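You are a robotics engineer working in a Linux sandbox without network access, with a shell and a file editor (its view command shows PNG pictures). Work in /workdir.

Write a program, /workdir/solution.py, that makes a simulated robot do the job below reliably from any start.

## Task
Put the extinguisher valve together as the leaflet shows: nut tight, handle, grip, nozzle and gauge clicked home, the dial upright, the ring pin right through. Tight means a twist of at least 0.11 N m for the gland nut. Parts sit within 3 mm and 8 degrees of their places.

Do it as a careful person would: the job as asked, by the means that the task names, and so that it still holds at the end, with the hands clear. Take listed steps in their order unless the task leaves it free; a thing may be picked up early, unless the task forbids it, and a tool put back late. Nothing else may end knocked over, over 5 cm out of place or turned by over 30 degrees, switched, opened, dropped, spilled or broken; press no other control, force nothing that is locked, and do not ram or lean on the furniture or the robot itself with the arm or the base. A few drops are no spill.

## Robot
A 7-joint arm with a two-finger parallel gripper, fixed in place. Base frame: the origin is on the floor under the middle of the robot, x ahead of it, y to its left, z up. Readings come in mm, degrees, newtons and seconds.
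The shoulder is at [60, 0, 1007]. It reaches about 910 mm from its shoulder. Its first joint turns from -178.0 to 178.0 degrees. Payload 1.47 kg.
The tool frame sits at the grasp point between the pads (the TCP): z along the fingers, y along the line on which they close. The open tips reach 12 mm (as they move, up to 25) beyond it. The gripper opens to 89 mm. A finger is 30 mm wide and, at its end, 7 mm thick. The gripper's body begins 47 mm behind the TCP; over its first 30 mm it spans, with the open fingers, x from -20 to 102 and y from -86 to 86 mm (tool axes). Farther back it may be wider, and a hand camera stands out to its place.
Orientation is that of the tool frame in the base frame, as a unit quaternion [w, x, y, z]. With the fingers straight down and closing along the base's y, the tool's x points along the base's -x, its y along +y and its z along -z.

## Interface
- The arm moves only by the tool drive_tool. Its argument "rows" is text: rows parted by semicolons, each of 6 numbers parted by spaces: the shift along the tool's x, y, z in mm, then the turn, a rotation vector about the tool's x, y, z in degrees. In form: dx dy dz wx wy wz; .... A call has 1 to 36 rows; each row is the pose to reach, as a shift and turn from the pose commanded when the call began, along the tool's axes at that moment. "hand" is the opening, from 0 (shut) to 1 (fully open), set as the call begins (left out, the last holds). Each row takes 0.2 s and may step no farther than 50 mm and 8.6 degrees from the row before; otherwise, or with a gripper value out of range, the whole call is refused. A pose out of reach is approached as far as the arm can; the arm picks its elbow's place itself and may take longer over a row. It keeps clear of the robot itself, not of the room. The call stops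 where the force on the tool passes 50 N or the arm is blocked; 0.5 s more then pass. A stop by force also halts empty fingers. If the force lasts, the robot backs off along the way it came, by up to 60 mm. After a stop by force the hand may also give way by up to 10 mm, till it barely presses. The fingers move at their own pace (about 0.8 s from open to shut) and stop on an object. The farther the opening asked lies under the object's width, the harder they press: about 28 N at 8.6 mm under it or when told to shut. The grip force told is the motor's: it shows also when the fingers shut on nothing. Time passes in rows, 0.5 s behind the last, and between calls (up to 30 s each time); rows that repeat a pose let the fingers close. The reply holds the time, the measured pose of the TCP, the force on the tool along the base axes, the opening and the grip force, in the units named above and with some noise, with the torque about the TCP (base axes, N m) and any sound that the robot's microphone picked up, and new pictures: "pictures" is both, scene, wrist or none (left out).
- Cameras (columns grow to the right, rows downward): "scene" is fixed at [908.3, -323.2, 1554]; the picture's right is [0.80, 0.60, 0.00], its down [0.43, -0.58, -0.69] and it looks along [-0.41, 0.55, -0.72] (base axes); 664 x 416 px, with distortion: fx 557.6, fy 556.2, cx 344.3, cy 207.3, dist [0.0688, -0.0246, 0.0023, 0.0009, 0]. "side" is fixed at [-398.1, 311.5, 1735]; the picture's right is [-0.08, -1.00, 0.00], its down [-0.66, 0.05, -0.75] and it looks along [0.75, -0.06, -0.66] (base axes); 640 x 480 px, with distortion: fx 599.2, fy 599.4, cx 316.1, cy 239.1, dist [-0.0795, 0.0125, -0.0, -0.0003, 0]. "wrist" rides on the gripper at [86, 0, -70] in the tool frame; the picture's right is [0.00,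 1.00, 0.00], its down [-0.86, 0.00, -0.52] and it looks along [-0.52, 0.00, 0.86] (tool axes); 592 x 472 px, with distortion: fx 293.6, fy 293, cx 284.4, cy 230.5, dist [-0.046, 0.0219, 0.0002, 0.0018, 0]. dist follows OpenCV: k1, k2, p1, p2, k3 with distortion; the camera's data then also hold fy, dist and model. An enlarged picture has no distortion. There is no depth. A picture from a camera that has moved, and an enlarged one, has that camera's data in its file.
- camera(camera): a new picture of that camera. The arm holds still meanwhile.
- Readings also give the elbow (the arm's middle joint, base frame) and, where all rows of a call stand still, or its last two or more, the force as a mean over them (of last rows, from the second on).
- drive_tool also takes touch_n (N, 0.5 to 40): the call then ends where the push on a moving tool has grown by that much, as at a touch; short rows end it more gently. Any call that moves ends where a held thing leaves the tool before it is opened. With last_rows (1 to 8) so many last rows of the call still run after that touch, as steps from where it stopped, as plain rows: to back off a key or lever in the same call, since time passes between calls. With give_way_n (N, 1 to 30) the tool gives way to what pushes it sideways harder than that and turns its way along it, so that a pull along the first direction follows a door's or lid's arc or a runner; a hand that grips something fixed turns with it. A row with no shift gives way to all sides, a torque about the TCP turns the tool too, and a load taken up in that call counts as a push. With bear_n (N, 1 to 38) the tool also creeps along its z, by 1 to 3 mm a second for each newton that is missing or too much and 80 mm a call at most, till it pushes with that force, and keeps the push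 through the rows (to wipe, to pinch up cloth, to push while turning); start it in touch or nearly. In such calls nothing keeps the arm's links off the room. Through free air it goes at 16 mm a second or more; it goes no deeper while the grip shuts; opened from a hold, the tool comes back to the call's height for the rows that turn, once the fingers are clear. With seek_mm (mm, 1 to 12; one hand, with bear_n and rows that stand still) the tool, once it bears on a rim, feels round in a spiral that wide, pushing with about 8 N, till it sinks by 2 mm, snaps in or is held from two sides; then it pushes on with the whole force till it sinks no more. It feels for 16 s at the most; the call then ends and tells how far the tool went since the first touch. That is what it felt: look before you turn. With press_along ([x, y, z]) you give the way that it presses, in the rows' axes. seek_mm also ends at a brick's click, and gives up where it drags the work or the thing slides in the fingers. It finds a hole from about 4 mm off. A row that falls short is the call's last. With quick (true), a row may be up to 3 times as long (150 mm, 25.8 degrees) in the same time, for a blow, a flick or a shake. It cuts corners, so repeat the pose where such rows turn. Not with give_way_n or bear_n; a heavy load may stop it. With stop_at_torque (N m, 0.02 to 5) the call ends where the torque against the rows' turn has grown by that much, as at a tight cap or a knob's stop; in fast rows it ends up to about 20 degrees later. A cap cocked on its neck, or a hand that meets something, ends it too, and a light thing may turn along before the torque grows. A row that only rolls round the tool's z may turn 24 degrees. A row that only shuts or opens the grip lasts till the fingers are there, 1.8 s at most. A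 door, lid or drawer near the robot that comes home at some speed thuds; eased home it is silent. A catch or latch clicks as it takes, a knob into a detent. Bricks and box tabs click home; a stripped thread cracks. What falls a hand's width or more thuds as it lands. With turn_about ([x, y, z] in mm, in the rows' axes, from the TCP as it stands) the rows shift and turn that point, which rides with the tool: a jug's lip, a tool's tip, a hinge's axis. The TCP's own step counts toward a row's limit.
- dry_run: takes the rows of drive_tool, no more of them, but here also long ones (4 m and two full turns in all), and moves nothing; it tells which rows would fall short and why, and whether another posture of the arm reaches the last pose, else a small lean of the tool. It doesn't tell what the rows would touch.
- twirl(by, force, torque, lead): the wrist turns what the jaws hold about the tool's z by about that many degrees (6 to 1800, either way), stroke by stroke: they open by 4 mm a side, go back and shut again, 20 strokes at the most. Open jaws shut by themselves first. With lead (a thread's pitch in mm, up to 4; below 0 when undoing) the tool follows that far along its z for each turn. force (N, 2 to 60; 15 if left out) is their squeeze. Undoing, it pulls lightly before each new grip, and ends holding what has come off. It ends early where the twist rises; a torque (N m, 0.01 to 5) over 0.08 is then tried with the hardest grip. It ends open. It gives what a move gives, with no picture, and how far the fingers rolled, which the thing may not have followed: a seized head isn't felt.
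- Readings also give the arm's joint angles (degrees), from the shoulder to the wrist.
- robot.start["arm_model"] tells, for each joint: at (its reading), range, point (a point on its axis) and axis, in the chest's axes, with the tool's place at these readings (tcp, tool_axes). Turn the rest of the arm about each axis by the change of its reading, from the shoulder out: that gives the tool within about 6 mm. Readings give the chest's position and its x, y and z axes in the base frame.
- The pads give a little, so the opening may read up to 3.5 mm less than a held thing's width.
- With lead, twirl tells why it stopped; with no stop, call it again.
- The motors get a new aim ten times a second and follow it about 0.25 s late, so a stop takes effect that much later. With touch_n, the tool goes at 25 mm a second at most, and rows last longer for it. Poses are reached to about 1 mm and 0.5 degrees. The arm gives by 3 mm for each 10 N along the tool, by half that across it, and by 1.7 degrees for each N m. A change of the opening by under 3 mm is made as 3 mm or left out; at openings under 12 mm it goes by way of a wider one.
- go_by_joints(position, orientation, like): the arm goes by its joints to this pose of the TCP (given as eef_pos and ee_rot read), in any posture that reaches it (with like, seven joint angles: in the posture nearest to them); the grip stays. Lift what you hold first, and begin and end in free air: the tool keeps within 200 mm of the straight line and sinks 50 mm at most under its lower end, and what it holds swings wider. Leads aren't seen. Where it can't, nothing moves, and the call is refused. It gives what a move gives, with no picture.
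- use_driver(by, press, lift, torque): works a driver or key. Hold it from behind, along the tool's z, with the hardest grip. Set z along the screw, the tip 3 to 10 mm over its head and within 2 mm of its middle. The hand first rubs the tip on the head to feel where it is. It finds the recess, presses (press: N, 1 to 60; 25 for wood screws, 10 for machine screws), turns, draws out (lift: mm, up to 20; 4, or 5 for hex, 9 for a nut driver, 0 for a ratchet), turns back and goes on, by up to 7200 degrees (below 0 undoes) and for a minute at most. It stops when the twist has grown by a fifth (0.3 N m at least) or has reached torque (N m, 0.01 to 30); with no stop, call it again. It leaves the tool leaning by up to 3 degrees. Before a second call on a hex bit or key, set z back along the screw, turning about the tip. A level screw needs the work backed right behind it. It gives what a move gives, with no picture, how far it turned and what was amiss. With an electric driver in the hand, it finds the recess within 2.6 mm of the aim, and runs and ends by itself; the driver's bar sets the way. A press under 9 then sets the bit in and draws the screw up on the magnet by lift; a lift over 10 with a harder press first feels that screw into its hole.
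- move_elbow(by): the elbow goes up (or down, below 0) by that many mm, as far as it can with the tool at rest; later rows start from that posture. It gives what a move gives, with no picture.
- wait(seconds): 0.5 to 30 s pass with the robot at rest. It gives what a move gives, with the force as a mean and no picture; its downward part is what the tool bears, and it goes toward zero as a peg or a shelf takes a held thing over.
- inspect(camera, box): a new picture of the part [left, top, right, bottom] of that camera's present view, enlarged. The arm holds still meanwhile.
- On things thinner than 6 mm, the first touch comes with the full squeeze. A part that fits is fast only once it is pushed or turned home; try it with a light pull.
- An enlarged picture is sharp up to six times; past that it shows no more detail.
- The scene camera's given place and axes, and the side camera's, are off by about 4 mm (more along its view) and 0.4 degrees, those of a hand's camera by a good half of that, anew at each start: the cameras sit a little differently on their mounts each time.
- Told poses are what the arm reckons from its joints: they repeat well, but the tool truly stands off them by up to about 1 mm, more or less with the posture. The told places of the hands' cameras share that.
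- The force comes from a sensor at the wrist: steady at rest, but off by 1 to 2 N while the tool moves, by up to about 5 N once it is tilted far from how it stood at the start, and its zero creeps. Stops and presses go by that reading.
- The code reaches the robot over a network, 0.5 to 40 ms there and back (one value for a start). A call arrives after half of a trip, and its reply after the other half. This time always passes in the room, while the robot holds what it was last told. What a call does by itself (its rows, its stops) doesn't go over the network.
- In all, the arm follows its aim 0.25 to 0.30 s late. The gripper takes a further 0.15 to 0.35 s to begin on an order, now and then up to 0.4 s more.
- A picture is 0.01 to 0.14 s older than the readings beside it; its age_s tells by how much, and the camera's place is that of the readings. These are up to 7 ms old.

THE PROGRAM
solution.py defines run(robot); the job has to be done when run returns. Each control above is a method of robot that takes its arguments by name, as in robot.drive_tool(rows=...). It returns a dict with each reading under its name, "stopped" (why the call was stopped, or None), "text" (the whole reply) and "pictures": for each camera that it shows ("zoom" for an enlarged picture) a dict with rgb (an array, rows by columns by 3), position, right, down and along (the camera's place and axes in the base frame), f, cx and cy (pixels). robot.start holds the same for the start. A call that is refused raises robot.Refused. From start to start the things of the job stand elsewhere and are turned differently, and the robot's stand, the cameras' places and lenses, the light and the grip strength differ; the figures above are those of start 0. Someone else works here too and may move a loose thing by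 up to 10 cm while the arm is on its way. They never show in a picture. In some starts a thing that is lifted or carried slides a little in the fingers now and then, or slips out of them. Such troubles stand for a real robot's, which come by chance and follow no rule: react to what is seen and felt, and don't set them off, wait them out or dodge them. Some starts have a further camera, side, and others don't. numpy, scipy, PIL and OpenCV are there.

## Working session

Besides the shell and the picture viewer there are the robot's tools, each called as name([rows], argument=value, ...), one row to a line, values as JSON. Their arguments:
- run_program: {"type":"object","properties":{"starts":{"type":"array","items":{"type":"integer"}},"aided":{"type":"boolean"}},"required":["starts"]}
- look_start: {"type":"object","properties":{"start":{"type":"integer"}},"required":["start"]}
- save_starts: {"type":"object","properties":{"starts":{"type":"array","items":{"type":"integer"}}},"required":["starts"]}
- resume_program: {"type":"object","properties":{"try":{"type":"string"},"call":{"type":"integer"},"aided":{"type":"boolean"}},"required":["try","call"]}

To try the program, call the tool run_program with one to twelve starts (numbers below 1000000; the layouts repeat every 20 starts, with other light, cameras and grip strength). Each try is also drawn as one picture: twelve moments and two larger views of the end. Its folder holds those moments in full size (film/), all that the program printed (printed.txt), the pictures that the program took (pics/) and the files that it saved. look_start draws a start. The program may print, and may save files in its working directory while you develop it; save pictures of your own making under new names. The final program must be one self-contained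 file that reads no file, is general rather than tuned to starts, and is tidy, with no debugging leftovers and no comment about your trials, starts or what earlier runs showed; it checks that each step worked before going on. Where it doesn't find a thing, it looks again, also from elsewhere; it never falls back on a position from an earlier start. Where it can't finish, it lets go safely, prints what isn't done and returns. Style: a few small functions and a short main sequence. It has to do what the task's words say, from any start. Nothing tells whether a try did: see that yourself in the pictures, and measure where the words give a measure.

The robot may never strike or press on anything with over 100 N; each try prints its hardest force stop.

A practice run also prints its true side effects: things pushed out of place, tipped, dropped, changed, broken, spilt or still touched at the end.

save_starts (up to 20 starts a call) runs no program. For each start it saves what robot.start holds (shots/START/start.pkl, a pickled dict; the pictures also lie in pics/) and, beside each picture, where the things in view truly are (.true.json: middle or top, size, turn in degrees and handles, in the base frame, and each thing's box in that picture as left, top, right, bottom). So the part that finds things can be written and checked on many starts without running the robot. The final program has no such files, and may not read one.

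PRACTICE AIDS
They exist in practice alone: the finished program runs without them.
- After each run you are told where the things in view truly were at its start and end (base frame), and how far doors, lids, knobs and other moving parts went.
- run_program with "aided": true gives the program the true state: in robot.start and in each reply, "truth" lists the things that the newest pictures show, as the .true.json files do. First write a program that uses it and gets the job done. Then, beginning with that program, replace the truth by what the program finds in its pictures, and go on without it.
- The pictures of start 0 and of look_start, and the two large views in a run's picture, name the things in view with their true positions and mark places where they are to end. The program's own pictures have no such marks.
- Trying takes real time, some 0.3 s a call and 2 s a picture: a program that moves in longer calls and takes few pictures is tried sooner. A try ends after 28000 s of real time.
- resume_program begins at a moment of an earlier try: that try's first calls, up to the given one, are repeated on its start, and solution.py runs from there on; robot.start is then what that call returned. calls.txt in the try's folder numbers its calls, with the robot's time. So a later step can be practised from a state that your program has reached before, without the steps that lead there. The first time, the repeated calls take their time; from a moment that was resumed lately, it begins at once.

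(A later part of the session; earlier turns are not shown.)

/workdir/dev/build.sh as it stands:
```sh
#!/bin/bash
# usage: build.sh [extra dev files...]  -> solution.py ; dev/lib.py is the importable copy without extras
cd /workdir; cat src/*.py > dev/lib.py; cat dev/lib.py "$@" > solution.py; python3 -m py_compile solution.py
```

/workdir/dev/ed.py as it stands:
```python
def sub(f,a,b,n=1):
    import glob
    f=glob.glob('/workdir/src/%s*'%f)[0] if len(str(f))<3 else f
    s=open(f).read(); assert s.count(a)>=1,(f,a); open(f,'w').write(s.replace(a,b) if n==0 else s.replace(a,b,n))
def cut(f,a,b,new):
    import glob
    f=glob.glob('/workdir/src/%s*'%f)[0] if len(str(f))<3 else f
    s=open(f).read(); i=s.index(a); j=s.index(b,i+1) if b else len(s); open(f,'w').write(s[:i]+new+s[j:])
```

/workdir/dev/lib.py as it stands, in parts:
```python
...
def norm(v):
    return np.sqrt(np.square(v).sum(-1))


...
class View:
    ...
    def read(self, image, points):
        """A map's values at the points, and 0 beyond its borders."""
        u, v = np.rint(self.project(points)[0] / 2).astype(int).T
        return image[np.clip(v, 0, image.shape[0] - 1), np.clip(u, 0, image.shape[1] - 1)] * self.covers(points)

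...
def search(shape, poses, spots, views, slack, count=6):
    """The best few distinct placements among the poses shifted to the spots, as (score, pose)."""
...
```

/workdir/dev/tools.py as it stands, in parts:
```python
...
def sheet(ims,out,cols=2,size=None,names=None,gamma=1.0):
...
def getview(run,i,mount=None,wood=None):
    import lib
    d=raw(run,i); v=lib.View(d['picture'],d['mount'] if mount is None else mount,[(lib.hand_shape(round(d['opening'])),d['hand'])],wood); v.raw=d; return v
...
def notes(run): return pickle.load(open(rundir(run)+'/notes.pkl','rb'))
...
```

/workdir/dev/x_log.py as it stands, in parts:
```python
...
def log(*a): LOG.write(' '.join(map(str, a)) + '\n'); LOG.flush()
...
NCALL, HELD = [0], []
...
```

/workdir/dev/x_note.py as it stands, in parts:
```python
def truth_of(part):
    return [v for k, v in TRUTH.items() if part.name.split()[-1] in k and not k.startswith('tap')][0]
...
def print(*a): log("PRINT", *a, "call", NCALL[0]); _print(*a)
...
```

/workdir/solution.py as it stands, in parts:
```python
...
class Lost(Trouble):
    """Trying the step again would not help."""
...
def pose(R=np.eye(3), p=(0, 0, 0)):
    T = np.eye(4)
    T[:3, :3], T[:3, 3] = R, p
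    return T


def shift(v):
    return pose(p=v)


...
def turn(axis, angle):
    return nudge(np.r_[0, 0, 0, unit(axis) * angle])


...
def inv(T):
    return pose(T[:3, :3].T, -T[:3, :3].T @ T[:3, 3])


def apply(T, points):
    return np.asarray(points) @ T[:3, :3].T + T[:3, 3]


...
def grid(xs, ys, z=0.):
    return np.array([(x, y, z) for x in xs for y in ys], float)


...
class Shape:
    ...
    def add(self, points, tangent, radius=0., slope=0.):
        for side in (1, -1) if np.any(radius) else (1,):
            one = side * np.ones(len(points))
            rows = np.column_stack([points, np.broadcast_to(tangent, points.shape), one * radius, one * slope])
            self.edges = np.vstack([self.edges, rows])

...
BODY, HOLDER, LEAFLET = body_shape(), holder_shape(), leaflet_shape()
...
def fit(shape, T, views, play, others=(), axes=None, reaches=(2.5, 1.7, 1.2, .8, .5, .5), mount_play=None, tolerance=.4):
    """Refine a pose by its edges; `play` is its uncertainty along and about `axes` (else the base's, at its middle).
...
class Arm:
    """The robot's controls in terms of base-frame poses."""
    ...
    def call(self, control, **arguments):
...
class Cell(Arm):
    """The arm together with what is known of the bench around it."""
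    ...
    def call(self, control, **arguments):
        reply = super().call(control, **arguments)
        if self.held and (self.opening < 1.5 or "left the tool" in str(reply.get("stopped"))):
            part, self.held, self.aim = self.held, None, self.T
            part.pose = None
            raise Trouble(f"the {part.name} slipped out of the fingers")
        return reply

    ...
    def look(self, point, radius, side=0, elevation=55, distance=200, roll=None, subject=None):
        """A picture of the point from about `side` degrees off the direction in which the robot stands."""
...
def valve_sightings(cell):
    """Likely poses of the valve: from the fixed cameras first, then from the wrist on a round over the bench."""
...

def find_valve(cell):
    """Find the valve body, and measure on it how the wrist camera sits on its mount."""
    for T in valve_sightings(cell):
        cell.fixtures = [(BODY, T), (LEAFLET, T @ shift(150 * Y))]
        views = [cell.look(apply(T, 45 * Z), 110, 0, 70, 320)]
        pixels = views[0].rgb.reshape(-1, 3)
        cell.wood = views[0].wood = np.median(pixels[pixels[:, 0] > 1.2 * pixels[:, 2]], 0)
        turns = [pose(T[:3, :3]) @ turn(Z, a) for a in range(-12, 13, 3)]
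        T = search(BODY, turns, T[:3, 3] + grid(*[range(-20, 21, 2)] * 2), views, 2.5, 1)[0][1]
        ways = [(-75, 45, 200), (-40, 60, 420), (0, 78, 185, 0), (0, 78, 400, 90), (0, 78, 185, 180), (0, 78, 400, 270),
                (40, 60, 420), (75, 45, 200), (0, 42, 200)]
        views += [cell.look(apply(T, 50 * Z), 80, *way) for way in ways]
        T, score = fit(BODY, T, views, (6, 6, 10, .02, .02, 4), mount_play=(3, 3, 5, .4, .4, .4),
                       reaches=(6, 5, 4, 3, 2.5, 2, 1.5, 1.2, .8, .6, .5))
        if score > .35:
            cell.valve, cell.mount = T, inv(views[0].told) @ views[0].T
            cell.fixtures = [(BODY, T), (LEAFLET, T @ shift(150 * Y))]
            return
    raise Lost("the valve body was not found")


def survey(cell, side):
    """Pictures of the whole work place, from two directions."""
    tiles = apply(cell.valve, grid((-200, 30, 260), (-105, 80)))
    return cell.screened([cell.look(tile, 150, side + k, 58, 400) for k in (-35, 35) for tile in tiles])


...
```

```bash
cd /workdir; python3 dev/odd.py 36 | cut -c1-165; for s in 41 47 52 53 54 58; do echo "$s snaps $(grep -c snap runs/036_start$s/log.txt) pops $(grep -c pop runs/036_start$s/log.txt) $(grep END runs/036_start$s/log.txt)"; done
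```

```text
== 036_start41
  final nut p38 0.91 moved [-0.1 -0.1 4.6] turn [-0.1 -0.1 0.] err [-0.3 0.8 0.1] tilt 0/0
  left 28.1 call 208 handle
  REFUSED 277 go_by_joints was refused: it found no way there; nothing moved from q [18.8 40.2 -12.9 42.9 -8.1 90.1 -124.7] {'position': array([593.81, 
  left 45.2 call 290 pin
  left 7.9 call 371 nozzle
  left 6.6 call 383 nozzle
  final pin p80 0.83 moved [-0.1 0.2 -0.2] turn [0.2 -0.1 -3.9] err [-0.4 -0.6 0.1] tilt 92/90
  END calls 431 real 709 s cpu 74 s rss 211 home 11111111
== 036_start47
  final nut p38 0.90 moved [0.1 -0.1 4.5] turn [-0.1 -0. -0.] err [-0.6 1.7 1.5] tilt 0/0
  PRINT the ring pin slipped out of the fingers call 258
  final pin p61 0.21 moved [-0.3 0.4 0.1] turn [-0.5 0.3 -0.5] err [155.2 10.2 -77.8] tilt 8/90
  REFUSED 266 go_by_joints was refused: it found no way there; nothing moved from q [57.6 -24.7 6.3 142.1 -3.9 69.9 117.2] {'position': array([107.86, 2
  left 6.5 call 355 gauge
  tips at 0.3 call 385
  PLAN nozzle rest 0 STOPOVER 8.8 w 55.2 tilts [4, 4] at [238. -82. 9.] call 409
  left 5.7 call 452 nozzle
  END calls 498 real 850 s cpu 106 s rss 226 home 11111111
== 036_start52
  DRAG call 59
  DRAG call 77
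  PLAN spring rest 1 STOPOVER 15.7 w 14 tilts [0, 0] at [4. -76. 6.] call 113
  inhand spring p35 0.69 moved [0.1 0.3 -1.3] turn [0. -0.2 0.] err [0. -0.4 0.5] tilt 179/0
  final spring p36 0.80 moved [-0.8 -0.1 0.2] turn [-0.4 -0.1 0.] err [0.5 0.7 -0.3] tilt 180/0
  final nut p48 0.89 moved [0.1 0. 4.2] turn [-0.1 -0.1 -0.] err [1.1 0.5 1.5] tilt 0/0
  left 10.0 call 281 handle
  left 7.4 call 390 gauge
  PLAN nozzle rest 0 STOPOVER 12.2 w 55.2 tilts [4, 4] at [230. -70. 8.] call 415
  left 7.7 call 461 nozzle
  left 7.0 call 473 nozzle
  END calls 531 real 936 s cpu 146 s rss 214 home 11111111
== 036_start53
  PRINT the spring slipped out of the fingers call 72
  final spring p25 0.28 moved [-0.3 -1.4 0.] turn [-0.1 -0.1 -0.] err [116.6 -116.2 -63.3] tilt 0/0
  final nut p54 0.85 moved [0. -0.1 4.7] turn [-0.2 0.1 -0.] err [-0.5 0.4 1.8] tilt 0/0
  PLAN handle rest 1 STOPOVER 7.7 w 45.7 tilts [48, 42] at [-155. 19. 19.] call 203
  pregrasp handle p59 0.26 moved [-0. -0. -0.] turn [-0. 0. -0.] err [34.1 89.1 1.] tilt 90/90
  PRINT the handle is no longer where it was call 208
  left 9.7 call 289 handle
  left 9.1 call 292 handle
  left 4.6 call 331 grip
  REFUSED 368 go_by_joints was refused: it found no way there; nothing moved from q [25.6 38.2 -13.9 47. -6. 87.3 52.9] {'position': array([569.62, 225.
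  PLAN gauge rest 0 STOPOVER 13.8 w 16 tilts [44, 45] at [287. 39. 14.] call 398
  REFUSED 409 go_by_joints was refused: it found no way there; nothing moved from q [-6.5 45.8 0. 50.1 43.7 69.9 102.9] {'position': array([392.46, 299.
  PLAN gauge rest 0 STOPOVER 7.7 w 30 tilts [59, 30] at [-160. -80. 15.] call 437
  PLAN nozzle rest 0 STOPOVER 12.0 w 55.2 tilts [15, 4] at [288. -5. 9.] call 508
  left 7.1 call 555 nozzle
  left 7.7 call 567 nozzle
  END calls 618 real 1121 s cpu 170 s rss 227 home 11111111
== 036_start54
  pregrasp spring p24 0.00 moved [-0. 0. 0.] turn [0. -0. 0.] err [53.7 24.1 0.5] tilt 0/0
  PRINT the spring is no longer where it was call 65
  final nut p55 0.91 moved [0.2 -0. 4.2] turn [0. -0. -0.] err [-0.4 -0.5 1.5] tilt 0/0
  PRINT the handle slipped out of the fingers call 244
  final handle p66 0.27 moved [-0.7 0.4 -0.] turn [0.4 0.3 0.2] err [-150.3 68.9 -77.1] tilt 0/0
  left 9.8 call 294 handle
  PRINT the grip slipped out of the fingers call 327
  final grip p89 0.24 moved [0.7 0.1 -0.1] turn [0.5 0.3 0.1] err [-136. -115.3 -124.] tilt 0/1
  REFUSED 452 go_by_joints was refused: it found no way there; nothing moved from q [12.3 2.4 3.6 117.4 62.2 75.1 -45.1] {'position': array([360.08, 193
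  inhand nozzle p123 0.41 moved [-0.5 -0.2 -0.6] turn [-0. -0.2 -0.] err [-1. 0.1 0.3] tilt 90/90
  PRINT the nozzle has slid too far in the fingers call 504
  left 7.4 call 540 nozzle
  left 6.4 call 552 nozzle
  END calls 597 real 1011 s cpu 153 s rss 217 home 11111111
== 036_start58
  final nut p38 0.92 moved [-0.2 -0. 4.6] turn [0.1 -0.1 0.] err [0.7 -0.4 1.4] tilt 0/0
  left 9.7 call 197 handle
  inhand pin p60 0.91 moved [0.1 -0. -0.4] turn [0.2 0.1 0.] err [-0.4 -2.5 0.4] tilt 90/90
  PRINT no free way was found call 299
  REFUSED 329 go_by_joints was refused: it found no way there; nothing moved from q [-47.7 -21.8 -9.9 144.5 40.4 79.7 -3.7] {'position': array([271.69, 
  left 7.3 call 341 gauge
  left 7.5 call 383 nozzle
  left 7.2 call 395 nozzle
  END calls 449 real 760 s cpu 76 s rss 223 home 11111111
41 snaps 4 pops 0 END calls 431 real 709 s cpu 74 s rss 211 home 11111111
47 snaps 4 pops 0 END calls 498 real 850 s cpu 106 s rss 226 home 11111111
52 snaps 4 pops 0 END calls 531 real 936 s cpu 146 s rss 214 home 11111111
53 snaps 4 pops 0 END calls 618 real 1121 s cpu 170 s rss 227 home 11111111
54 snaps 4 pops 0 END calls 597 real 1011 s cpu 153 s rss 217 home 11111111
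58 snaps 4 pops 0 END calls 449 real 760 s cpu 76 s rss 223 home 11111111
```

```bash
cd /workdir; grep -B14 -A12 "PRINT no free way" runs/036_start58/log.txt | cut -c1-140; grep -h twirl -r runs/036_start41/log.txt | cut -c1-200; grep -h "\[twirl" runs/036_start4[17]/log.txt | cut -c1-330
```

```text
    288 [drive] t=568.5 r=570 [323.4 -64.5  96.3] w 88.8 F [-0.  -0.1  0.4] | [304.   0.  12.] 0/-86.0   
    289 [picture 64]
PLAN gauge rest 0 SEAT 4.1 w 30 tilts [14, 77] at [304.   1.  12.] call 289
    290 [drive] t=572.0 r=575 [323.2 -64.5  96.3] w 39.3 F [-0.  -0.1  0.1] | [304.   0.  12.] 0/-86.0   
    291 [drive] t=573.2 r=576 [323.3 -65.  183.8] w 39.3 F [0.  0.1 0.1] | [304.   0.  12.] 0/-86.0   
    292 [go_by] t=575.8 r=577 [296.4  11.2 176.2] w 39.3 F [ 0.  -0.  -0.2] | [304.   0.  12.] 0/-86.0   
    293 [drive] t=581.0 r=579 [297.4  10.5  80.2] w 39.3 F [ 0.  -0.  -0.2] | [304.   0.  12.] 0/-86.0   
    294 [picture 65]
  pregrasp gauge p65 0.97 moved [-0.4  0.3 -0.1] turn [ 0.   0.  -0.1] err [ 1.2 -1.  -0. ] tilt 0/0
    295 [drive] t=582.4 r=580 [299.6   8.1  65. ] w 39.3 F [-0.1  0.1 -0. ] | [304.   0.  12.] 0/-86.0   
    296 [drive] t=583.3 r=581 [298.9   8.4  65.3] w 39.3 F [-0.1  0.  -0.1] | [304.   0.  12.] 0/-86.0   
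    297 [drive] t=586.0 r=582 [303.4   1.5  35.9] w 39.3 F [-0.1  0.  -0. ] | [304.   0.  12.] 0/-86.0   
    298 [drive] t=587.2 r=583 [303.4   1.5  35.9] w 29.6 F [-0. -0.  0.] | [304.   0.  13.] 0/-87.0   
    299 [drive] t=588.3 r=584 [303.5   2.1  61.5] w 29.6 F [-0.3  0.  -0.4] | [304.   0.  38.] 0/-87.0 tool [ 4.1 -0.2 23. ]   
PRINT no free way was found; trying again call 299
    300 [drive] t=590.2 r=586 [303.6   1.3 141.3] w 29.6 F [ 0.  -0.  -0.4] | [304.   0. 118.] 0/-87.0 tool [ 4.8  0.1 22.6]   
    301 [go_by] t=592.6 r=589 [-160.9   80.2  141.5] w 29.6 F [-0.1  0.2 -0.5] | [-160.   79.  118.] 0/-146.0 tool [ 5.7  1.  22.6]   
    302 [drive] t=596.5 r=592 [-159.3   81.1   58.3] w 29.6 F [ 0.  -0.  -0.5] | [-159.   80.   35.] 0/-146.0 tool [ 5.4  0.4 22.5]   
    303 [picture 66]
  inhand gauge p66 0.92 moved [ 0.3  0.2 -0.3] turn [ 0.2  0.1 -0. ] err [-0.1 -0.8  0.9] tilt 0/0
    304 [drive] t=597.5 r=594 [-159.7   80.1   55.9] w 29.6 F [-0.2  0.1 -0.3] | [-159.   79.   32.] 0/-146.0 tool [ 5.8  0.8 23. ]   
    305 [drive] t=598.5 r=595 [-159.7   80.3   56. ] w 29.6 F [-0.1 -0.1 -0.3] | [-159.   79.   33.] 0/-146.0 tool [ 5.4  0.9 22.2]   
    306 [drive] t=600.9 r=597 [-159.6   80.4   36.1] w 29.6 F [-0.1  0.   0.1] | [-159.   79.   13.] 0/-146.0 tool [ 5.3  0.8 22.3]  stopped
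    307 [drive] t=601.9 r=598 [-159.6   80.3   36.1] w 29.6 F [-0.1  0.   0.1] | [-159.   79.   13.] 0/-146.0 tool [ 5.3  0.8 22.3]  stopped
    308 [drive] t=603.3 r=598 [-159.6   80.3   36.1] w 38.4 F [-0.1  0.  -0.1] | [-159.   79.   12.] 0/-146.0   
    309 [drive] t=604.6 r=599 [-155.3   89.8   75.3] w 38.4 F [-0.1 -0.1 -0.2] | [-159.   79.   12.] 0/-146.0   
CHECKPOINT gauge 309
    147 [twirl] t=274.5 r=283 [  0.4   0.4 120.7] w 41.2 F [-0.2 -1.1 -0.5] | [-0.  1. 99.] 0/99.0   [('fingers rolled', 720.0), ('strokes', 5)]
    148 [twirl] t=320.7 r=322 [  0.1   0.3 119.6] w 40.5 F [ 0.4 -0.5 -0.6] | [-0.  1. 97.] 0/101.0  the twist at the wrist rose to the torque asked for [('fingers rolled', 363.0), ('strokes', 5)]
    147 [twirl] t=274.5 r=283 [  0.4   0.4 120.7] w 41.2 F [-0.2 -1.1 -0.5] | [-0.  1. 99.] 0/99.0   [('fingers rolled', 720.0), ('strokes', 5)]
    148 [twirl] t=320.7 r=322 [  0.1   0.3 119.6] w 40.5 F [ 0.4 -0.5 -0.6] | [-0.  1. 97.] 0/101.0  the twist at the wrist rose to the torque asked for [('fingers rolled', 363.0), ('strokes', 5)]
    146 [twirl] t=286.9 r=304 [ -0.1  -0.  120.4] w 41.2 F [ 0.1 -0.3  0.1] | [ -1.   2. 100.] 0/-112.0   [('fingers rolled', 720.0), ('strokes', 6)]
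    147 [twirl] t=324.0 r=337 [ -0.1   0.1 119.1] w 40.9 F [ 0.1 -0.3 -0.1] | [-1.  2. 98.] 0/-114.0  the twist at the wrist rose to the torque asked for [('fingers rolled', 367.0), ('strokes', 5)]
```

```bash
cd /workdir; cat > /tmp/s.py <<'EOF'
import re,glob,sys
import numpy as np
res={}
for d in sorted(glob.glob('/workdir/runs/03[0-9]_start*')):
    L=open(d+'/log.txt').read().split('\n'); part=None; last=0; seen=set()
    for i,l in enumerate(L):
        if l.startswith('CHECKPOINT'): part=l.split()[-2]
        if ' snap' in l:
            F=[np.linalg.norm([float(v) for v in re.search(r'F \[([^\]]*)\]',x)[1].split()]) for x in L[i-2:i+1] if 'F [' in x]
            w=float(re.search(r' w ([\d.]+)',l)[1])
            res.setdefault(part,[]).append('%s:%d%s'%(d.split('start')[1],max(F),'t' if 'tool' not in l else ''))
for k,v in res.items(): print(k,' '.join(v))
EOF
python3 /tmp/s.py; sed -n '/left -0.2  call 569/,/pressed/p' runs/035_start17/log.txt | cut -c1-140; grep -c "grip did not" runs/03*/log.txt | grep -v ':0'
```

```text
handle 12:21 13:27 14:31 18:23 10:20 11:15 4:22 6:26 8:17 9:22 1:30 15:30 16:15 19:33 0:29 2:26 37:18 16:19 17:32 2:26 3:28 5:18 41:25 47:19 52:22 53:30 54:21 58:26
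grip 12:21 13:27 14:24 18:19 10:27 11:30 4:23 6:18 8:23 9:21 1:32 15:26 16:29 19:28 0:20 2:15 37:20 16:23 2:15 3:30 5:30 41:20 47:5 52:19 53:22 54:25 58:21
gauge 12:27 13:29t 14:23t 18:24 10:31t 11:25 4:24 6:35t 8:28 9:27 15:15 19:25 16:32t 2:29t 3:27 5:32t 41:21 47:37t 52:19 53:22 54:24 58:26
nozzle 12:16 13:15 14:21 18:28t 10:32t 11:21 4:18 6:17 8:19 9:15 15:21 19:26 16:18 2:17 3:16 5:21 41:22 47:20 52:21 53:14 54:22 58:17
  left -0.2  call 569
    570 [drive] t=1153.6 r=1103 [ -0.8   0.2 160.9] w 28.1 F [-1.4 -1.6  3.5] | [-28.   0. 131.] 175/-45.0 tool [-26.9   0.1  29.9]   
    571 [drive] t=1154.8 r=1105 [ -0.8   0.4 160.8] w 28.1 F [-1.6 -2.3  8.1] | [-28.   0. 131.] 174/-45.0 tool [-27.2   0.3  29.6]   
    572 [drive] t=1156.0 r=1106 [ -1.    0.4 160.7] w 28.1 F [-1.5 -2.4 11.1] | [-28.   0. 131.] 174/-45.0 tool [-27.1   0.3  29.4]   
    573 [drive] t=1157.1 r=1107 [ -1.    0.4 160.6] w 28.1 F [-3.4 -3.5 15.7] | [-28.   0. 130.] 174/-45.0 tool [-27.1   0.3  30.3]   
    574 [drive] t=1158.3 r=1108 [ -1.1   0.4 160.5] w 28.1 F [-3.1 -3.2 18.5] | [-28.   0. 130.] 174/-45.0 tool [-27.1   0.4  30.1]   
    575 [drive] t=1159.5 r=1110 [ -1.    0.3 160.3] w 28.1 F [-2.7 -2.8 20.9] | [-28.   0. 130.] 173/-45.0 tool [-27.2   0.5  29.8]   
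    576 [drive] t=1160.6 r=1111 [ -1.8   0.1 159.2] w 28.1 F [-3.  -3.8 24.1] | [-28.   0. 128.] 171/-45.0 tool [-26.6   0.5  30.7]   
    577 [drive] t=1161.8 r=1113 [ -1.8  -0.1 158.7] w 28.1 F [-3.3 -1.9 25.5] | [-28.   0. 127.] 170/-45.0 tool [-26.6   0.3  31.2]   
    578 [drive] t=1163.0 r=1114 [ -1.7  -0.1 158.6] w 28.1 F [-3.8 -3.8 29.7] | [-28.   0. 127.] 170/-45.0 tool [-26.6   0.4  31.1]   
    579 [drive] t=1164.1 r=1116 [ -1.8  -0.1 158.5] w 28.1 F [-3.9 -4.7 34.1] | [-28.   0. 127.] 170/-45.0 tool [-26.5   0.5  31.1]   
    580 [drive] t=1165.3 r=1118 [ -1.4  -0.2 158. ] w 28.1 F [-5.  -4.8 37.1] | [-28.   0. 127.] 170/-45.0 tool [-26.7   0.4  30.7]   
    581 [drive] t=1166.1 r=1119 [ -1.3  -0.4 158. ] w 28.1 F [-0.6  0.1  0.3] | [-28.   0. 127.] 170/-45.0 tool [-26.8   0.2  30.7]   
  pressed -2.9  call 581
runs/031_start11/log.txt:2
runs/035_start17/log.txt:17
```

```bash
cd /workdir; sed -n '/PLAN grip/,/PLAN ring/p' runs/031_start11/log.txt | grep -vE "picture|go_by" | awk '/^PLAN|^  [a-z]|PRINT/ {print substr($0,1,130); next} {match($0,/F \[[^]]*\]/); f=substr($0,RSTART+3,RLENGTH-4); n=split(f,a," "); if (a[3]>17 || $0 ~ /snap/) print substr($0,1,135)}' | head -70; grep -h "grip_force" -m1 runs/031_start11/calls.txt | cut -c1-200; head -c 600 runs/031_start11/calls.txt
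```

```text
PLAN grip rest 0 SEAT 3.3 w 27.8 tilts [0, 0] at [-125.  -98.    8.] call 269
  pregrasp grip p70 0.74 moved [0.  0.3 0. ] turn [-0. -0.  1.] err [0.3 0.6 0. ] tilt 0/0
  inhand grip p71 0.66 moved [ 0.2 -0.2  0.1] turn [-0.   0.   0.1] err [-0.2 -0.  -0.8] tilt 0/0
  host  p71 0.00 moved [-0.  -0.  -0.2] turn [-0.  0. -0.]
  left 8.4  call 286
  left 0.6  call 288
    293 [drive] t=611.6 r=526 [ -2.6   0.6 159.5] w 27.9 F [-2.4 -3.1 19.3] | [-30.   1. 127.] 10/135.0 tool [28.8 -0.3 31.8]   
    294 [drive] t=612.8 r=527 [ -2.7   0.5 159.5] w 27.9 F [-3.2 -2.1 22. ] | [-30.   1. 127.] 10/135.0 tool [28.8 -0.2 31.7]   
    295 [drive] t=614.0 r=529 [ -2.6   0.6 159.5] w 27.9 F [-3.5 -4.5 27.3] | [-30.   2. 127.] 10/135.0 tool [28.1  0.4 31.8]   
    296 [drive] t=615.2 r=530 [ -2.7   0.5 159.5] w 27.9 F [-3.7 -3.4 29.9] | [-30.   2. 126.] 10/135.0 tool [28.2  0.3 32.7]   
    297 [drive] t=616.3 r=532 [ -2.7   0.3 159.4] w 27.9 F [-3.9 -2.6 34.1] | [-30.   1. 126.] 10/135.0 tool [28.8 -0.3 32.6]   
    298 [drive] t=617.5 r=533 [ -2.7   0.4 159.3] w 27.9 F [-3.9 -3.9 37.6] | [-30.   2. 126.] 10/135.0 tool [28.1  0.2 32.5]   
    299 [drive] t=618.7 r=535 [ -2.9   0.3 159.3] w 27.9 F [-4.3 -2.9 40.3] | [-30.   2. 126.] 10/135.0 tool [28.   0.3 32.4]   
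  pressed 0.1  call 300
  inhand grip p72 0.69 moved [-0.8  0.1 -0.8] turn [ 0.   0.2 -0.1] err [ 1.1 -0.1 -2.9] tilt 8/0
  host  p72 0.00 moved [-0.  -0.2 -0.3] turn [-0. -0. -0.]
  left -0.5  call 305
    310 [drive] t=631.0 r=546 [  0.1   0.8 160. ] w 27.9 F [-0.8 -3.2 19.5] | [-28.   2. 128.] 9/135.0 tool [28.8  0.  31.8]   
    311 [drive] t=632.2 r=547 [  0.    0.9 159.8] w 27.9 F [-1.5 -2.5 23.4] | [-28.   2. 127.] 9/135.0 tool [28.9 -0.  32.5]   
    312 [drive] t=633.4 r=548 [ -0.    0.8 159.7] w 27.9 F [-2.6 -2.9 26.8] | [-28.   2. 127.] 10/135.0 tool [28.8 -0.  32.3]   
    313 [drive] t=634.5 r=550 [ -0.3   0.8 159.7] w 27.9 F [-1.9 -2.6 29.8] | [-28.   2. 127.] 10/135.0 tool [28.6 -0.1 32.3]   
    314 [drive] t=635.7 r=551 [ -0.3   0.8 159.7] w 27.9 F [-3.2 -3.8 34.9] | [-28.   2. 127.] 10/135.0 tool [28.6 -0.1 32.3]   
    315 [drive] t=636.9 r=553 [ -0.3   0.7 159.7] w 27.9 F [-2.3 -3.8 37.9] | [-28.   2. 127.] 10/135.0 tool [28.6  0.  32.3]   
    316 [drive] t=638.1 r=554 [ -0.4   0.5 159.8] w 27.9 F [-2.8 -3.2 42.1] | [-28.   2. 127.] 10/135.0 tool [28.6  0.  32.3]   
  pressed -0.7  call 317
PRINT the grip did not go in; trying again call 318
  inhand grip p73 0.73 moved [ 0.7 -1.2 -0.9] turn [ 0.  -0.8 -0.1] err [ 0.1 -0.3 -2.2] tilt 9/1
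PLAN grip rest 0 SEAT 3.6 w 27.8 tilts [4, 0] at [-200.   59.    8.] call 333
  pregrasp grip p76 0.88 moved [-0.3  0.2 -0.1] turn [-0.   0.   0.1] err [ 0.1 -0.   0.3] tilt 0/4
  inhand grip p77 0.88 moved [-0.9 -0.5  0.2] turn [-0.1  1.   0.3] err [1.  0.4 0.7] tilt 4/1
  host  p77 0.00 moved [-0.  -0.2 -0.1] turn [-0.  0. -0.]
  left -1.6  call 349
    354 [drive] t=699.8 r=601 [ -0.3   1.  158.7] w 27.9 F [-1.1 -2.8 18.8] | [-28.   2. 129.] 7/135.0 tool [28.8 -0.1 29.1]   
    355 [drive] t=700.9 r=602 [ -0.5   0.8 157.9] w 27.9 F [-2.2 -2.5 21. ] | [-28.   2. 128.] 8/135.0 tool [28.6 -0.  29.3]   
  pressed -3.0  call 356
  inhand grip p78 0.91 moved [ 0.4 -0.  -0.5] turn [-0.  -0.6  0. ] err [0.5 0.8 0.1] tilt 8/1
  host  p78 0.00 moved [-0.   0.1 -0.1] turn [ 0.  0. -0.]
  left -2.5  call 362
    366 [drive] t=713.1 r=614 [ -0.6   1.3 158.4] w 27.9 F [-0.7 -5.9 17.1] | [-30.   2. 129.] 8/135.0 tool [29.5 -0.4 29.2]   
    367 [drive] t=714.3 r=615 [ -0.5   1.  157.7] w 27.9 F [-1.8 -5.9 19.2] | [-30.   2. 128.] 8/135.0 tool [29.6 -0.2 29.5]   
  pressed -3.4  call 368
PRINT the grip did not go in; trying again call 369
  inhand grip p79 0.88 moved [ 0.8 -0.5 -0.2] turn [ 0.1 -0.6 -0.4] err [0.7 0.  0.2] tilt 4/4
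PLAN grip rest 0 SEAT 2.6 w 27.8 tilts [0, 0] at [-200.   59.    8.] call 385
  pregrasp grip p82 0.90 moved [ 0.5  0.5 -0.1] turn [ 0.  -0.  -0.3] err [0.4 0.6 0.4] tilt 0/0
  inhand grip p83 0.92 moved [ 0.6 -0.4 -0.3] turn [-0.1 -0.1  0.2] err [-0.4 -0.4  0.6] tilt 0/0
  host  p83 0.00 moved [-0.   0.4 -0.1] turn [ 0. -0. -0.]
  left 7.3  call 399
  left 0.8  call 401
    405 [drive] t=780.8 r=671 [ -1.2   0.5 161. ] w 27.9 F [-0.  -3.7 17.1] | [-30.   1. 133.] 1/-45.0 tool [-29.1   0.1  28.2]   
    406 [drive] t=781.9 r=672 [ -1.2   0.4 160.9] w 27.9 F [-1.1 -4.4 20.2] | [-30.   2. 133.] 1/-45.0 tool [-28.5  -0.6  28.1]   
    407 [drive] t=783.1 r=674 [ -1.4   0.6 160.7] w 27.9 F [-1.4 -3.3 22.8] | [-30.   2. 133.] 1/-45.0 tool [-28.4  -0.3  27.8]   
    408 [drive] t=784.3 r=675 [ -1.4   0.4 160.4] w 27.9 F [-1.7 -2.4 26.9] | [-30.   2. 132.] 2/-45.0 tool [-28.4  -0.3  28.5]   
    409 [drive] t=785.5 r=677 [ -1.3  -0.3 159.3] w 27.9 F [-1.7 -4.1 29.8] | [-30.   0. 132.] 1/-45.0 tool [-28.2   0.4  27.6] snap  
  pressed -1.3 clicked call 410
  final grip p85 0.79 moved [-0.5 -0.8 -1. ] turn [ 0.5 -0.1 -0.3] err [-0.   0.9  1. ] tilt 0/1
PLAN ring pin rest 0 SEAT 4.5 w 4 tilts [43, 89] at [154.  32.  39.] call 421
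1 3.7 s go_by_joints
2 3.8 s inspect
3 5.8 s go_by_joints
4 5.8 s inspect
5 7.6 s go_by_joints
6 7.7 s inspect
7 9.7 s go_by_joints
8 10.4 s drive_tool
9 10.5 s inspect
10 11.4 s drive_tool
11 14.7 s go_by_joints
12 18.0 s go_by_joints
13 18.0 s inspect
14 19.7 s go_by_joints
15 19.7 s inspect
16 26.1 s go_by_joints
17 26.1 s inspect
18 27.3 s go_by_joints
19 27.3 s inspect
20 28.9 s go_by_joints
21 29.9 s drive_tool
22 29.9 s inspect
23 31.5 s drive_tool
24 33.4 s go_by_joints
25 35.2 s go_by_joints
26 36.2 s drive_tool
27 36.2 s inspect
28 37.9 s drive_tool
29 39.5 s go_by_joints
30 39.5 s i
```

```bash
cd /workdir; cat > /tmp/s2.py <<'EOF'
import re,glob
for d in sorted(glob.glob('/workdir/runs/0[23][0-9]_start*')):
    try: L=open(d+'/log.txt').read().split('\n')
    except: continue
    for i,l in enumerate(L):
        if l.startswith('PRINT') and 'slipped' in l and not any('DROPPED' in x for x in L[i-3:i]):
            C=[x for x in L[i-4:i] if 'F [' in x][-2:]
            n=0
            for x in L[i-2::-1]:
                if 'tool [' in x: n+=1
                if x.startswith('PLAN'): break
            s=[re.search(r'\[(\w+)\] t=\S+ r=\d+ (\[[^\]]*\]).*\| (\[[^\]]*\])',x) for x in C]
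            if all(s): print(d[14:],l.split()[2:4],'call#',n,s[-1][1],re.sub(r'\s+',' ',' '.join([s[0][2],'->',s[-1][2],'part',s[-1][3]])))
EOF
python3 /tmp/s2.py
```

```text
024_start18 ['handle', 'slipped'] call# 1 drive [-135.5 77.2 75.8] -> [-135.3 76.7 202.1] part [-96. 93. 17.]
024_start18 ['handle', 'slipped'] call# 1 drive [-124.4 113.9 64.8] -> [-123.4 114.6 189.9] part [-88. 104. 19.]
027_start1 ['grip', 'slipped'] call# 1 drive [-173.4 -137.8 61. ] -> [-173.8 -137.5 140.9] part [-173. -87. 8.]
027_start1 ['grip', 'slipped'] call# 1 drive [-178. -141. 60.5] -> [-179.1 -141.4 140.4] part [-172. -80. 14.]
027_start1 ['grip', 'slipped'] call# 1 drive [-179.6 -41.6 56.4] -> [-179.5 -41.8 56.5] part [-195. -102. 8.]
030_start1 ['gland', 'nut'] call# 2 go_by [ 11.1 -119.1 134.5] -> [ 2.7 -12.2 157.5] part [ 135. -253. -142.]
033_start1 ['spring', 'slipped'] call# 2 go_by [ 225.1 -102.9 140.9] -> [167.9 -93.1 186.7] part [ 208. -178. 7.]
033_start1 ['handle', 'slipped'] call# 1 drive [-205.2 49.8 65.9] -> [-205.4 49.8 164.6] part [-246. 103. 19.]
033_start1 ['ring', 'pin'] call# 6 drive [-12.1 -93.3 143.6] -> [-12.1 -36.9 142.7] part [ 109. -106. 8.]
033_start1 ['ring', 'pin'] call# 6 drive [-12.8 -94.4 143.1] -> [-12.3 -78.4 143.9] part [ 4. -78. 4.]
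033_start1 ['ring', 'pin'] call# 6 drive [-12.1 -93.5 142.8] -> [-12. -85.5 142.5] part [ 77. -62. 37.]
033_start1 ['ring', 'pin'] call# 6 drive [-12. -93.7 143.2] -> [-12.3 -63.8 143.7] part [-17. -37. 116.]
033_start15 ['ring', 'pin'] call# 8 drive [-12.5 -86.2 142.4] -> [-18.8 -34.3 153.3] part [-14. -11. 119.]
033_start19 ['ring', 'pin'] call# 5 drive [-12.3 -89.3 142.5] -> [-12.2 -75.3 142.1] part [ 39. -24. 31.]
033_start19 ['ring', 'pin'] call# 5 drive [-12.4 -93.7 142.6] -> [-12. -85.9 143.3] part [ -9. -50. 14.]
034_start2 ['grip', 'slipped'] call# 4 drive [-100.3 100.5 159.8] -> [-100.8 99.9 80.5] part [-238. 153. 8.]
034_start2 ['grip', 'slipped'] call# 1 drive [-209.5 147. 61.7] -> [-209.4 146.5 141.1] part [-235. 141. 8.]
035_start2 ['stem', 'slipped'] call# 3 go_by [-71.1 -13.9 160.1] -> [-94.6 -43.4 166.9] part [-60. -43. 7.]
035_start2 ['handle', 'slipped'] call# 3 drive [-138.2 54. 243.1] -> [-138.5 53.4 209.3] part [-168. 75. 27.]
035_start2 ['grip', 'slipped'] call# 2 go_by [-139.7 -86.2 186.9] -> [-116.6 -67.6 190.7] part [-146. -59. 8.]
036_start47 ['ring', 'pin'] call# 0 drive [154.9 -0.2 80.8] -> [153.8 -0.6 105.9] part [143. -0. 41.]
036_start53 ['spring', 'slipped'] call# 1 drive [ 116.6 -117.4 60.6] -> [ 117. -117.2 141.1] part [ 116. -118. 13.]
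036_start54 ['handle', 'slipped'] call# 1 drive [-172.2 48.3 72.4] -> [-172.2 49. 152.9] part [-183. 69. 27.]
036_start54 ['grip', 'slipped'] call# 0 drive [-159. -88.2 37.2] -> [-158.9 -88.3 61.6] part [-164. -115. 8.]
```

```bash
cd /workdir; cat > /tmp/e.py <<'EOF'
from ed import *
cut(7,"def find_valve(cell):","def survey(",'''def measure_valve(cell, T):
    """Fit the valve body from many sides, and measure on it how the wrist camera sits on its mount. True if it fits."""
    cell.fixtures = [(BODY, T), (LEAFLET, T @ shift(150 * Y))]
    views = [cell.look(apply(T, 45 * Z), 110, 0, 70, 320)]
    pixels = views[0].rgb.reshape(-1, 3)
    cell.wood = views[0].wood = np.median(pixels[pixels[:, 0] > 1.2 * pixels[:, 2]], 0)
    turns = [pose(T[:3, :3]) @ turn(Z, a) for a in range(-12, 13, 3)]
    found = search(BODY, turns, T[:3, 3] + grid(*[range(-20, 21, 2)] * 2), views, 2.5, 1)
    if not found:
        return False
    T = found[0][1]
    ways = [(-75, 45, 200), (-40, 60, 420), (0, 78, 185, 0), (0, 78, 400, 90), (0, 78, 185, 180), (0, 78, 400, 270),
            (40, 60, 420), (75, 45, 200), (0, 42, 200)]
    views += [cell.look(apply(T, 50 * Z), 80, *way) for way in ways]
    T, score = fit(BODY, T, views, (6, 6, 10, .02, .02, 4), mount_play=(3, 3, 5, .4, .4, .4),
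                   reaches=(6, 5, 4, 3, 2.5, 2, 1.5, 1.2, .8, .6, .5))
    if score > .35:
        cell.valve, cell.mount = T, inv(views[0].told) @ views[0].T
        cell.fixtures = [(BODY, T), (LEAFLET, T @ shift(150 * Y))]
    return score > .35


def find_valve(cell):
    if not any(measure_valve(cell, T) for T in valve_sightings(cell)):
        raise Lost("the valve body was not found")


''')
EOF
dev/py /tmp/e.py; cat > dev/x_drop2.py <<'EOF'
_cellcall, DROPPED, COUNT, RNG = Cell.call, set(), [0, 0], []
def _dropping(self, control, **k):
    r = _cellcall(self, control, **k)
    part = self.held
    if not part: COUNT[0] = 0; return r
    if not RNG: RNG.append(np.random.default_rng(int(abs(self.valve[0, 3]) * 100) + 7))
    if COUNT[0] == 0: COUNT[1] = RNG[0].integers(2, 8)
    COUNT[0] += control != "inspect"
    if part.name not in DROPPED and COUNT[0] >= COUNT[1] and part.plan.seating:
        DROPPED.add(part.name); at = apply(inv(self.valve), apply(self.carried, part.shape.middle)).round()
        rows = ";".join(["0 0 0 0 0 0"] * 5)
        Arm.call(self, "drive_tool", rows=rows, hand=min(1, (self.opening + 8) / 89))
        Arm.call(self, "drive_tool", rows=rows)
        t = truth_of(part); log("DROPPED", part.name, "from", at, "to", apply(inv(self.valve), t["centre"]).round(), t.get("tilt"), "call", NCALL[0])
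        return _cellcall(self, "drive_tool", rows=rows, hand=0)
    return r
Cell.call = _dropping
EOF
bash dev/build.sh dev/x_log.py dev/x_note.py dev/x_drop2.py; dev/py dev/mock.py 4; grep -n "measure_valve\|find_valve" solution.py
```

```text
4 11111111 239 calls 16s
1099:def measure_valve(cell, T):
1121:def find_valve(cell):
1122:    if not any(measure_valve(cell, T) for T in valve_sightings(cell)):
1685:        find_valve(cell)
```

run_program(starts=[64,66,68,69,70,79], aided=true)

```text
start 64: the program ran to its end; ended at 954 s after 476 calls; force stops 0; side effects: none; picture: runs/037_start64/film.png
truly, at the start (base frame, mm): valve spring middle [645.0, -178.0, 762.0], turned 61.0 degrees; valve stem middle [464.0, -183.0, 772.0], turned -22.0 degrees; ring pin middle [575.0, -297.0, 791.0], turned -90.0 degrees; gland nut middle [512.0, -234.0, 758.0], turned 166.0 degrees; carrying handle middle [673.0, -49.0, 769.0], turned 160.0 degrees; squeeze grip middle [517.0, 16.0, 758.0], turned -37.0 degrees; pressure gauge middle [741.0, -469.0, 762.0], turned -30.0 degrees; nozzle middle [548.0, -443.0, 759.0], turned 61.0 degrees; valve parts holder middle [513.0, -328.0, 762.0], turned -90.0 degrees
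truly, at the end (base frame, mm): valve spring middle [587.0, -186.0, 826.0], turned -37.0 degrees; valve stem middle [587.0, -185.0, 851.0], turned 1.0 degrees; ring pin middle [575.0, -297.0, 791.0], turned -90.0 degrees; gland nut middle [587.0, -185.0, 848.0], turned -163.0 degrees; carrying handle middle [587.0, -152.0, 855.0], turned -90.0 degrees; squeeze grip middle [586.0, -154.0, 869.0], turned -88.0 degrees; pressure gauge middle [741.0, -469.0, 762.0], turned -30.0 degrees; nozzle middle [548.0, -443.0, 759.0], turned 61.0 degrees; valve parts holder middle [513.0, -328.0, 762.0], turned -90.0 degrees
the spring slipped out of the fingers; trying again
the stem slipped out of the fingers; trying again
the gland nut slipped out of the fingers; trying again
the handle slipped out of the fingers; trying again
the grip slipped out of the fingers; trying again
Stopped: the grip was not found. Not done: grip, ring pin, gauge, nozzle.

start 66: the program ran to its end; ended at 385 s after 227 calls; force stops 0; side effects: none; picture: runs/037_start66/film.png
truly, at the start (base frame, mm): valve spring middle [334.0, 139.0, 762.0], turned 5.0 degrees; valve stem middle [658.0, 201.0, 772.0], turned -153.0 degrees; ring pin middle [552.0, 148.0, 791.0], turned -40.0 degrees; gland nut middle [432.0, 124.0, 758.0], turned -151.0 degrees; carrying handle middle [430.0, 399.0, 769.0], turned 168.0 degrees; squeeze grip middle [344.0, 223.0, 758.0], turned -21.0 degrees; pressure gauge middle [563.0, 243.0, 762.0], turned 158.0 degrees; nozzle middle [623.0, 24.0, 759.0], turned 164.0 degrees; valve parts holder middle [535.0, 80.0, 762.0], turned -40.0 degrees
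truly, at the end (base frame, mm): valve spring middle [438.0, 244.0, 856.0], turned 6.0 degrees; valve stem middle [658.0, 201.0, 772.0], turned -153.0 degrees; ring pin middle [552.0, 148.0, 791.0], turned -40.0 degrees; gland nut middle [432.0, 124.0, 758.0], turned -151.0 degrees; carrying handle middle [430.0, 399.0, 769.0], turned 168.0 degrees; squeeze grip middle [344.0, 223.0, 758.0], turned -21.0 degrees; pressure gauge middle [563.0, 243.0, 762.0], turned 158.0 degrees; nozzle middle [623.0, 24.0, 759.0], turned 164.0 degrees; valve parts holder middle [535.0, 80.0, 762.0], turned -40.0 degrees
the spring slipped out of the fingers; trying again
Stopped: the spring was not found. Not done: spring, stem, gland nut, handle, grip, ring pin, gauge, nozzle.

start 68: the program ran to its end; ended at 1373 s after 715 calls; force stops 0; side effects: valve gauge on the floor; picture: runs/037_start68/film.png
truly, at the start (base frame, mm): valve spring middle [619.0, 224.0, 762.0], turned -170.0 degrees; valve stem middle [590.0, 54.0, 772.0], turned -176.0 degrees; ring pin middle [677.0, 57.0, 791.0], turned -45.0 degrees; gland nut middle [464.0, 63.0, 758.0], turned 144.0 degrees; carrying handle middle [447.0, 270.0, 769.0], turned -16.0 degrees; squeeze grip middle [359.0, 163.0, 758.0], turned -154.0 degrees; pressure gauge middle [739.0, 101.0, 762.0], turned -62.0 degrees; nozzle middle [722.0, -64.0, 759.0], turned -167.0 degrees; valve parts holder middle [655.0, -9.0, 762.0], turned -45.0 degrees
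truly, at the end (base frame, mm): valve spring middle [546.0, 143.0, 826.0], turned -66.0 degrees; valve stem middle [546.0, 143.0, 851.0], turned -60.0 degrees; ring pin middle [530.0, 143.0, 870.0], turned 136.0 degrees; gland nut middle [546.0, 143.0, 848.0], turned 59.0 degrees; carrying handle middle [523.0, 166.0, 855.0], turned -45.0 degrees; squeeze grip middle [525.0, 164.0, 882.0], turned -45.0 degrees; pressure gauge middle [241.0, -66.0, 19.0], turned -94.0 degrees; nozzle middle [722.0, -64.0, 759.0], turned -167.0 degrees; valve parts holder middle [656.0, -9.0, 763.0], turned -45.0 degrees
the spring slipped out of the fingers; trying again
the stem slipped out of the fingers; trying again
the gland nut is no longer where it was; trying again
the handle slipped out of the fingers; trying again
the handle slipped out of the fingers; trying again
the grip slipped out of the fingers; trying again
the grip slipped out of the fingers; trying again
the ring pin slipped out of the fingers; trying again
the ring pin slipped out of the fingers; trying again
the gauge slipped out of the fingers; trying again
Stopped: the gauge was not found. Not done: gauge, nozzle.

start 69: the program ran to its end; ended at 1816 s after 1027 calls; force stops 0; side effects: none; picture: runs/037_start69/film.png
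truly, at the start (base frame, mm): valve spring middle [491.0, 258.0, 762.0], turned 177.0 degrees; valve stem middle [662.0, 299.0, 772.0], turned 115.0 degrees; ring pin middle [715.0, 176.0, 791.0], turned -46.0 degrees; gland nut middle [527.0, 182.0, 758.0], turned 163.0 degrees; carrying handle middle [498.0, 417.0, 769.0], turned 122.0 degrees; squeeze grip middle [424.0, 297.0, 758.0], turned -167.0 degrees; pressure gauge middle [847.0, 81.0, 762.0], turned -23.0 degrees; nozzle middle [759.0, 56.0, 759.0], turned 94.0 degrees
truly, at the end (base frame, mm): valve spring middle [581.0, 249.0, 826.0], turned 26.0 degrees; valve stem middle [581.0, 249.0, 851.0], turned 114.0 degrees; ring pin middle [565.0, 250.0, 870.0], turned 134.0 degrees; gland nut middle [581.0, 249.0, 848.0], turned -161.0 degrees; carrying handle middle [558.0, 272.0, 855.0], turned -45.0 degrees; squeeze grip middle [560.0, 270.0, 882.0], turned -45.0 degrees; pressure gauge middle [559.0, 226.0, 811.0], turned -45.0 degrees; nozzle middle [615.0, 207.0, 809.0], turned -143.0 degrees
the spring slipped out of the fingers; trying again
the gland nut slipped out of the fingers; trying again
the handle slipped out of the fingers; trying again
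the grip slipped out of the fingers; trying again
the ring pin slipped out of the fingers; trying again
the gauge slipped out of the fingers; trying again
the nozzle slipped out of the fingers; trying again
Stopped: the nozzle was not found. Not done: nozzle.

start 70: the program ran to its end; ended at 1287 s after 685 calls; force stops 0; side effects: none; picture: runs/037_start70/film.png
truly, at the start (base frame, mm): valve spring middle [356.0, 322.0, 762.0], turned 168.0 degrees; valve stem middle [494.0, 344.0, 772.0], turned -56.0 degrees; ring pin middle [565.0, 192.0, 791.0], turned -40.0 degrees; gland nut middle [374.0, 166.0, 758.0], turned -42.0 degrees; carrying handle middle [385.0, 408.0, 769.0], turned 147.0 degrees; squeeze grip middle [286.0, 263.0, 758.0], turned -169.0 degrees; pressure gauge middle [744.0, 139.0, 762.0], turned 136.0 degrees; nozzle middle [619.0, 55.0, 759.0], turned 159.0 degrees; valve parts holder middle [549.0, 124.0, 762.0], turned -40.0 degrees; leaflet middle [616.0, 437.0, 883.0], turned -44.0 degrees
truly, at the end (base frame, mm): valve spring middle [440.0, 248.0, 826.0], turned -45.0 degrees; valve stem middle [439.0, 249.0, 851.0], turned -72.0 degrees; ring pin middle [565.0, 192.0, 791.0], turned -40.0 degrees; gland nut middle [440.0, 249.0, 848.0], turned -4.0 degrees; carrying handle middle [417.0, 272.0, 855.0], turned -45.0 degrees; squeeze grip middle [416.0, 272.0, 869.0], turned -45.0 degrees; pressure gauge middle [744.0, 139.0, 762.0], turned 136.0 degrees; nozzle middle [619.0, 55.0, 759.0], turned 159.0 degrees; valve parts holder middle [549.0, 124.0, 762.0], turned -40.0 degrees; leaflet middle [616.0, 437.0, 883.0], turned -44.0 degrees
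the spring slipped out of the fingers; trying again
the stem slipped out of the fingers; trying again
the gland nut slipped out of the fingers; trying again
the handle slipped out of the fingers; trying again
the grip slipped out of the fingers; trying again
the grip slipped out of the fingers; trying again
the grip slipped out of the fingers; trying again
Stopped: the grip was not found. Not done: grip, ring pin, gauge, nozzle.

start 79: the program ran to its end; ended at 464 s after 272 calls; force stops 0; side effects: none; picture: runs/037_start79/film.png
truly, at the start (base frame, mm): valve spring middle [725.0, 82.0, 762.0], turned -20.0 degrees; valve stem middle [489.0, 191.0, 772.0], turned 157.0 degrees; ring pin middle [649.0, 209.0, 791.0], turned -56.0 degrees; gland nut middle [411.0, 230.0, 758.0], turned -20.0 degrees; carrying handle middle [467.0, 460.0, 769.0], turned 70.0 degrees; squeeze grip middle [347.0, 324.0, 758.0], turned 149.0 degrees; pressure gauge middle [753.0, 249.0, 762.0], turned 170.0 degrees; nozzle middle [632.0, 123.0, 786.0], turned 124.0 degrees
truly, at the end (base frame, mm): valve spring middle [545.0, 284.0, 827.0], turned 97.0 degrees; valve stem middle [550.0, 286.0, 858.0], turned 158.0 degrees; ring pin middle [649.0, 209.0, 791.0], turned -56.0 degrees; gland nut middle [411.0, 230.0, 758.0], turned -20.0 degrees; carrying handle middle [467.0, 460.0, 769.0], turned 70.0 degrees; squeeze grip middle [347.0, 324.0, 758.0], turned 149.0 degrees; pressure gauge middle [753.0, 249.0, 762.0], turned 170.0 degrees; nozzle middle [632.0, 123.0, 786.0], turned 124.0 degrees
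the spring slipped out of the fingers; trying again
the stem slipped out of the fingers; trying again
Stopped: the stem was not found. Not done: stem, gland nut, handle, grip, ring pin, gauge, nozzle.
```

```bash
cd /workdir; for s in 64 66 68 69 70 79; do echo "== $s"; grep -E "DROPPED" runs/037_start$s/log.txt | sed -E 's/ +/ /g; s/DROPPED //' | tr '\n' ';'; echo; grep -E "^  final|CHECKP" runs/037_start$s/log.txt | tail -2 | cut -c1-130; done; cat > /tmp/i.py <<'EOF'
from tools import *
from lib import *
import re
ims=[];names=[]
for s in (64,66,69,70,79):
    n=[n for n in notes((37,s)) if n['what']=='final'][-1]
    for k in (n['pic']-1,n['pic']):
        v=getview((37,s),k,None,n['wood']); ims.append(cv2.resize((255*(v.rgb/255.)**.7).astype(np.uint8),(330,264))); names.append('%d p%d'%(s,k))
sheet(ims,'v/a.png',4,names=names)
EOF
dev/py /tmp/i.py
```

```text
== 64
spring from [ -7. 59. 117.] to [-80. 57. 7.] 90 call 72;stem from [ 0. 1. 129.] to [ 0. -0. 101.] 0 call 180;gland nut from [ 0. -0. 139.] to [ 0. -0. 103.] 0 call 212;handle from [-32. 0. 157.] to [-257. 16. 19.] 90 call 283;grip from [-28. -0. 149.] to [-31. -1. 119.] 24 call 397;
  final grip p98 0.27 moved [-0.3 -0.6  0.5] turn [ 0.7 -0.9 -0.4] err [ -1.6  -0.5 -13.5] tilt 24/1
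CHECKPOINT grip 403
== 66
spring from [ 0. 2. 122.] to [ 2. -5. 106.] 66 call 73;
  final spring p26 0.90 moved [-0.6 -0.5  0. ] turn [0.9 0.1 0. ] err [ 2.8 -4.9 29.9] tilt 66/1
CHECKPOINT spring 77
== 68
spring from [ -0. -0. 101.] to [ 0. 0. 76.] 0 call 78;stem from [ 1. 0. 129.] to [ 0. 0. 101.] 0 call 103;gland nut from [ 0. -0. 102.] to [ 0. 0. 103.] 0 call 183;handle from [-33. 1. 157.] to [-34. -1. 106.] 4 call 294;grip from [-147. -118. 113.] to [-138. -118. 14.] 90 call 333;ring pin from [-13. -61. 119.] to [-116. -82. 2.] 90 call 462;gauge from [ -38. -107. 205.] to [ -69. -362. -731.] 128 call 623;
  final gauge p168 0.31 moved [ 0.  -1.   0.8] turn [-0.1 -0.   0.1] err [ -68.7 -329.7 -792.1] tilt 128/90
CHECKPOINT gauge 630
== 69
spring from [ -0. 0. 123.] to [-1. 2. 77.] 0 call 77;gland nut from [ 0. 1. 138.] to [ -1. 1. 104.] 0 call 132;handle from [-180. 58. 132.] to [-185. 53. 28.] 0 call 197;grip from [-144. -78. 158.] to [-150. -94. 9.] 0 call 286;ring pin from [131. 17. 297.] to [174. 129. 3.] 90 call 377;gauge from [ -44. -160. 256.] to [104. -86. 13.] 180 call 548;nozzle from [ 65. -1. 116.] to [130. -9. 28.] 85 call 722;
  final nozzle p187 0.41 moved [ 4.4 -0.3 -1.2] turn [ 0.7  0.1 -0. ] err [ 0.  -3.8  0.7] tilt 95/90
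CHECKPOINT nozzle 943
== 70
spring from [ -0. 0. 122.] to [ 1. -1. 77.] 0 call 74;stem from [-29. 105. 127.] to [-29. 105. 23.] 0 call 96;gland nut from [ 12. -106. 114.] to [ 40. -163. 9.] 180 call 186;handle from [-179. 40. 132.] to [-120. 46. 18.] 90 call 336;grip from [-28. -0. 148.] to [-33. -1. 120.] 23 call 567;
  final grip p160 0.31 moved [ 0.5 -1.   0.1] turn [-0.1  0.1  0.1] err [ -4.2   0.4 -12.4] tilt 23/0
CHECKPOINT grip 597
== 79
spring from [ 0. -0. 122.] to [-99. 57. 7.] 90 call 78;stem from [ 0. -0. 129.] to [ 5. 4. 108.] 25 call 163;
  final stem p51 0.39 moved [ 0.1  0.1 -0.9] turn [-0.4  0.  -0. ] err [4.1 4.4 7.9] tilt 27/0
CHECKPOINT stem 187
```

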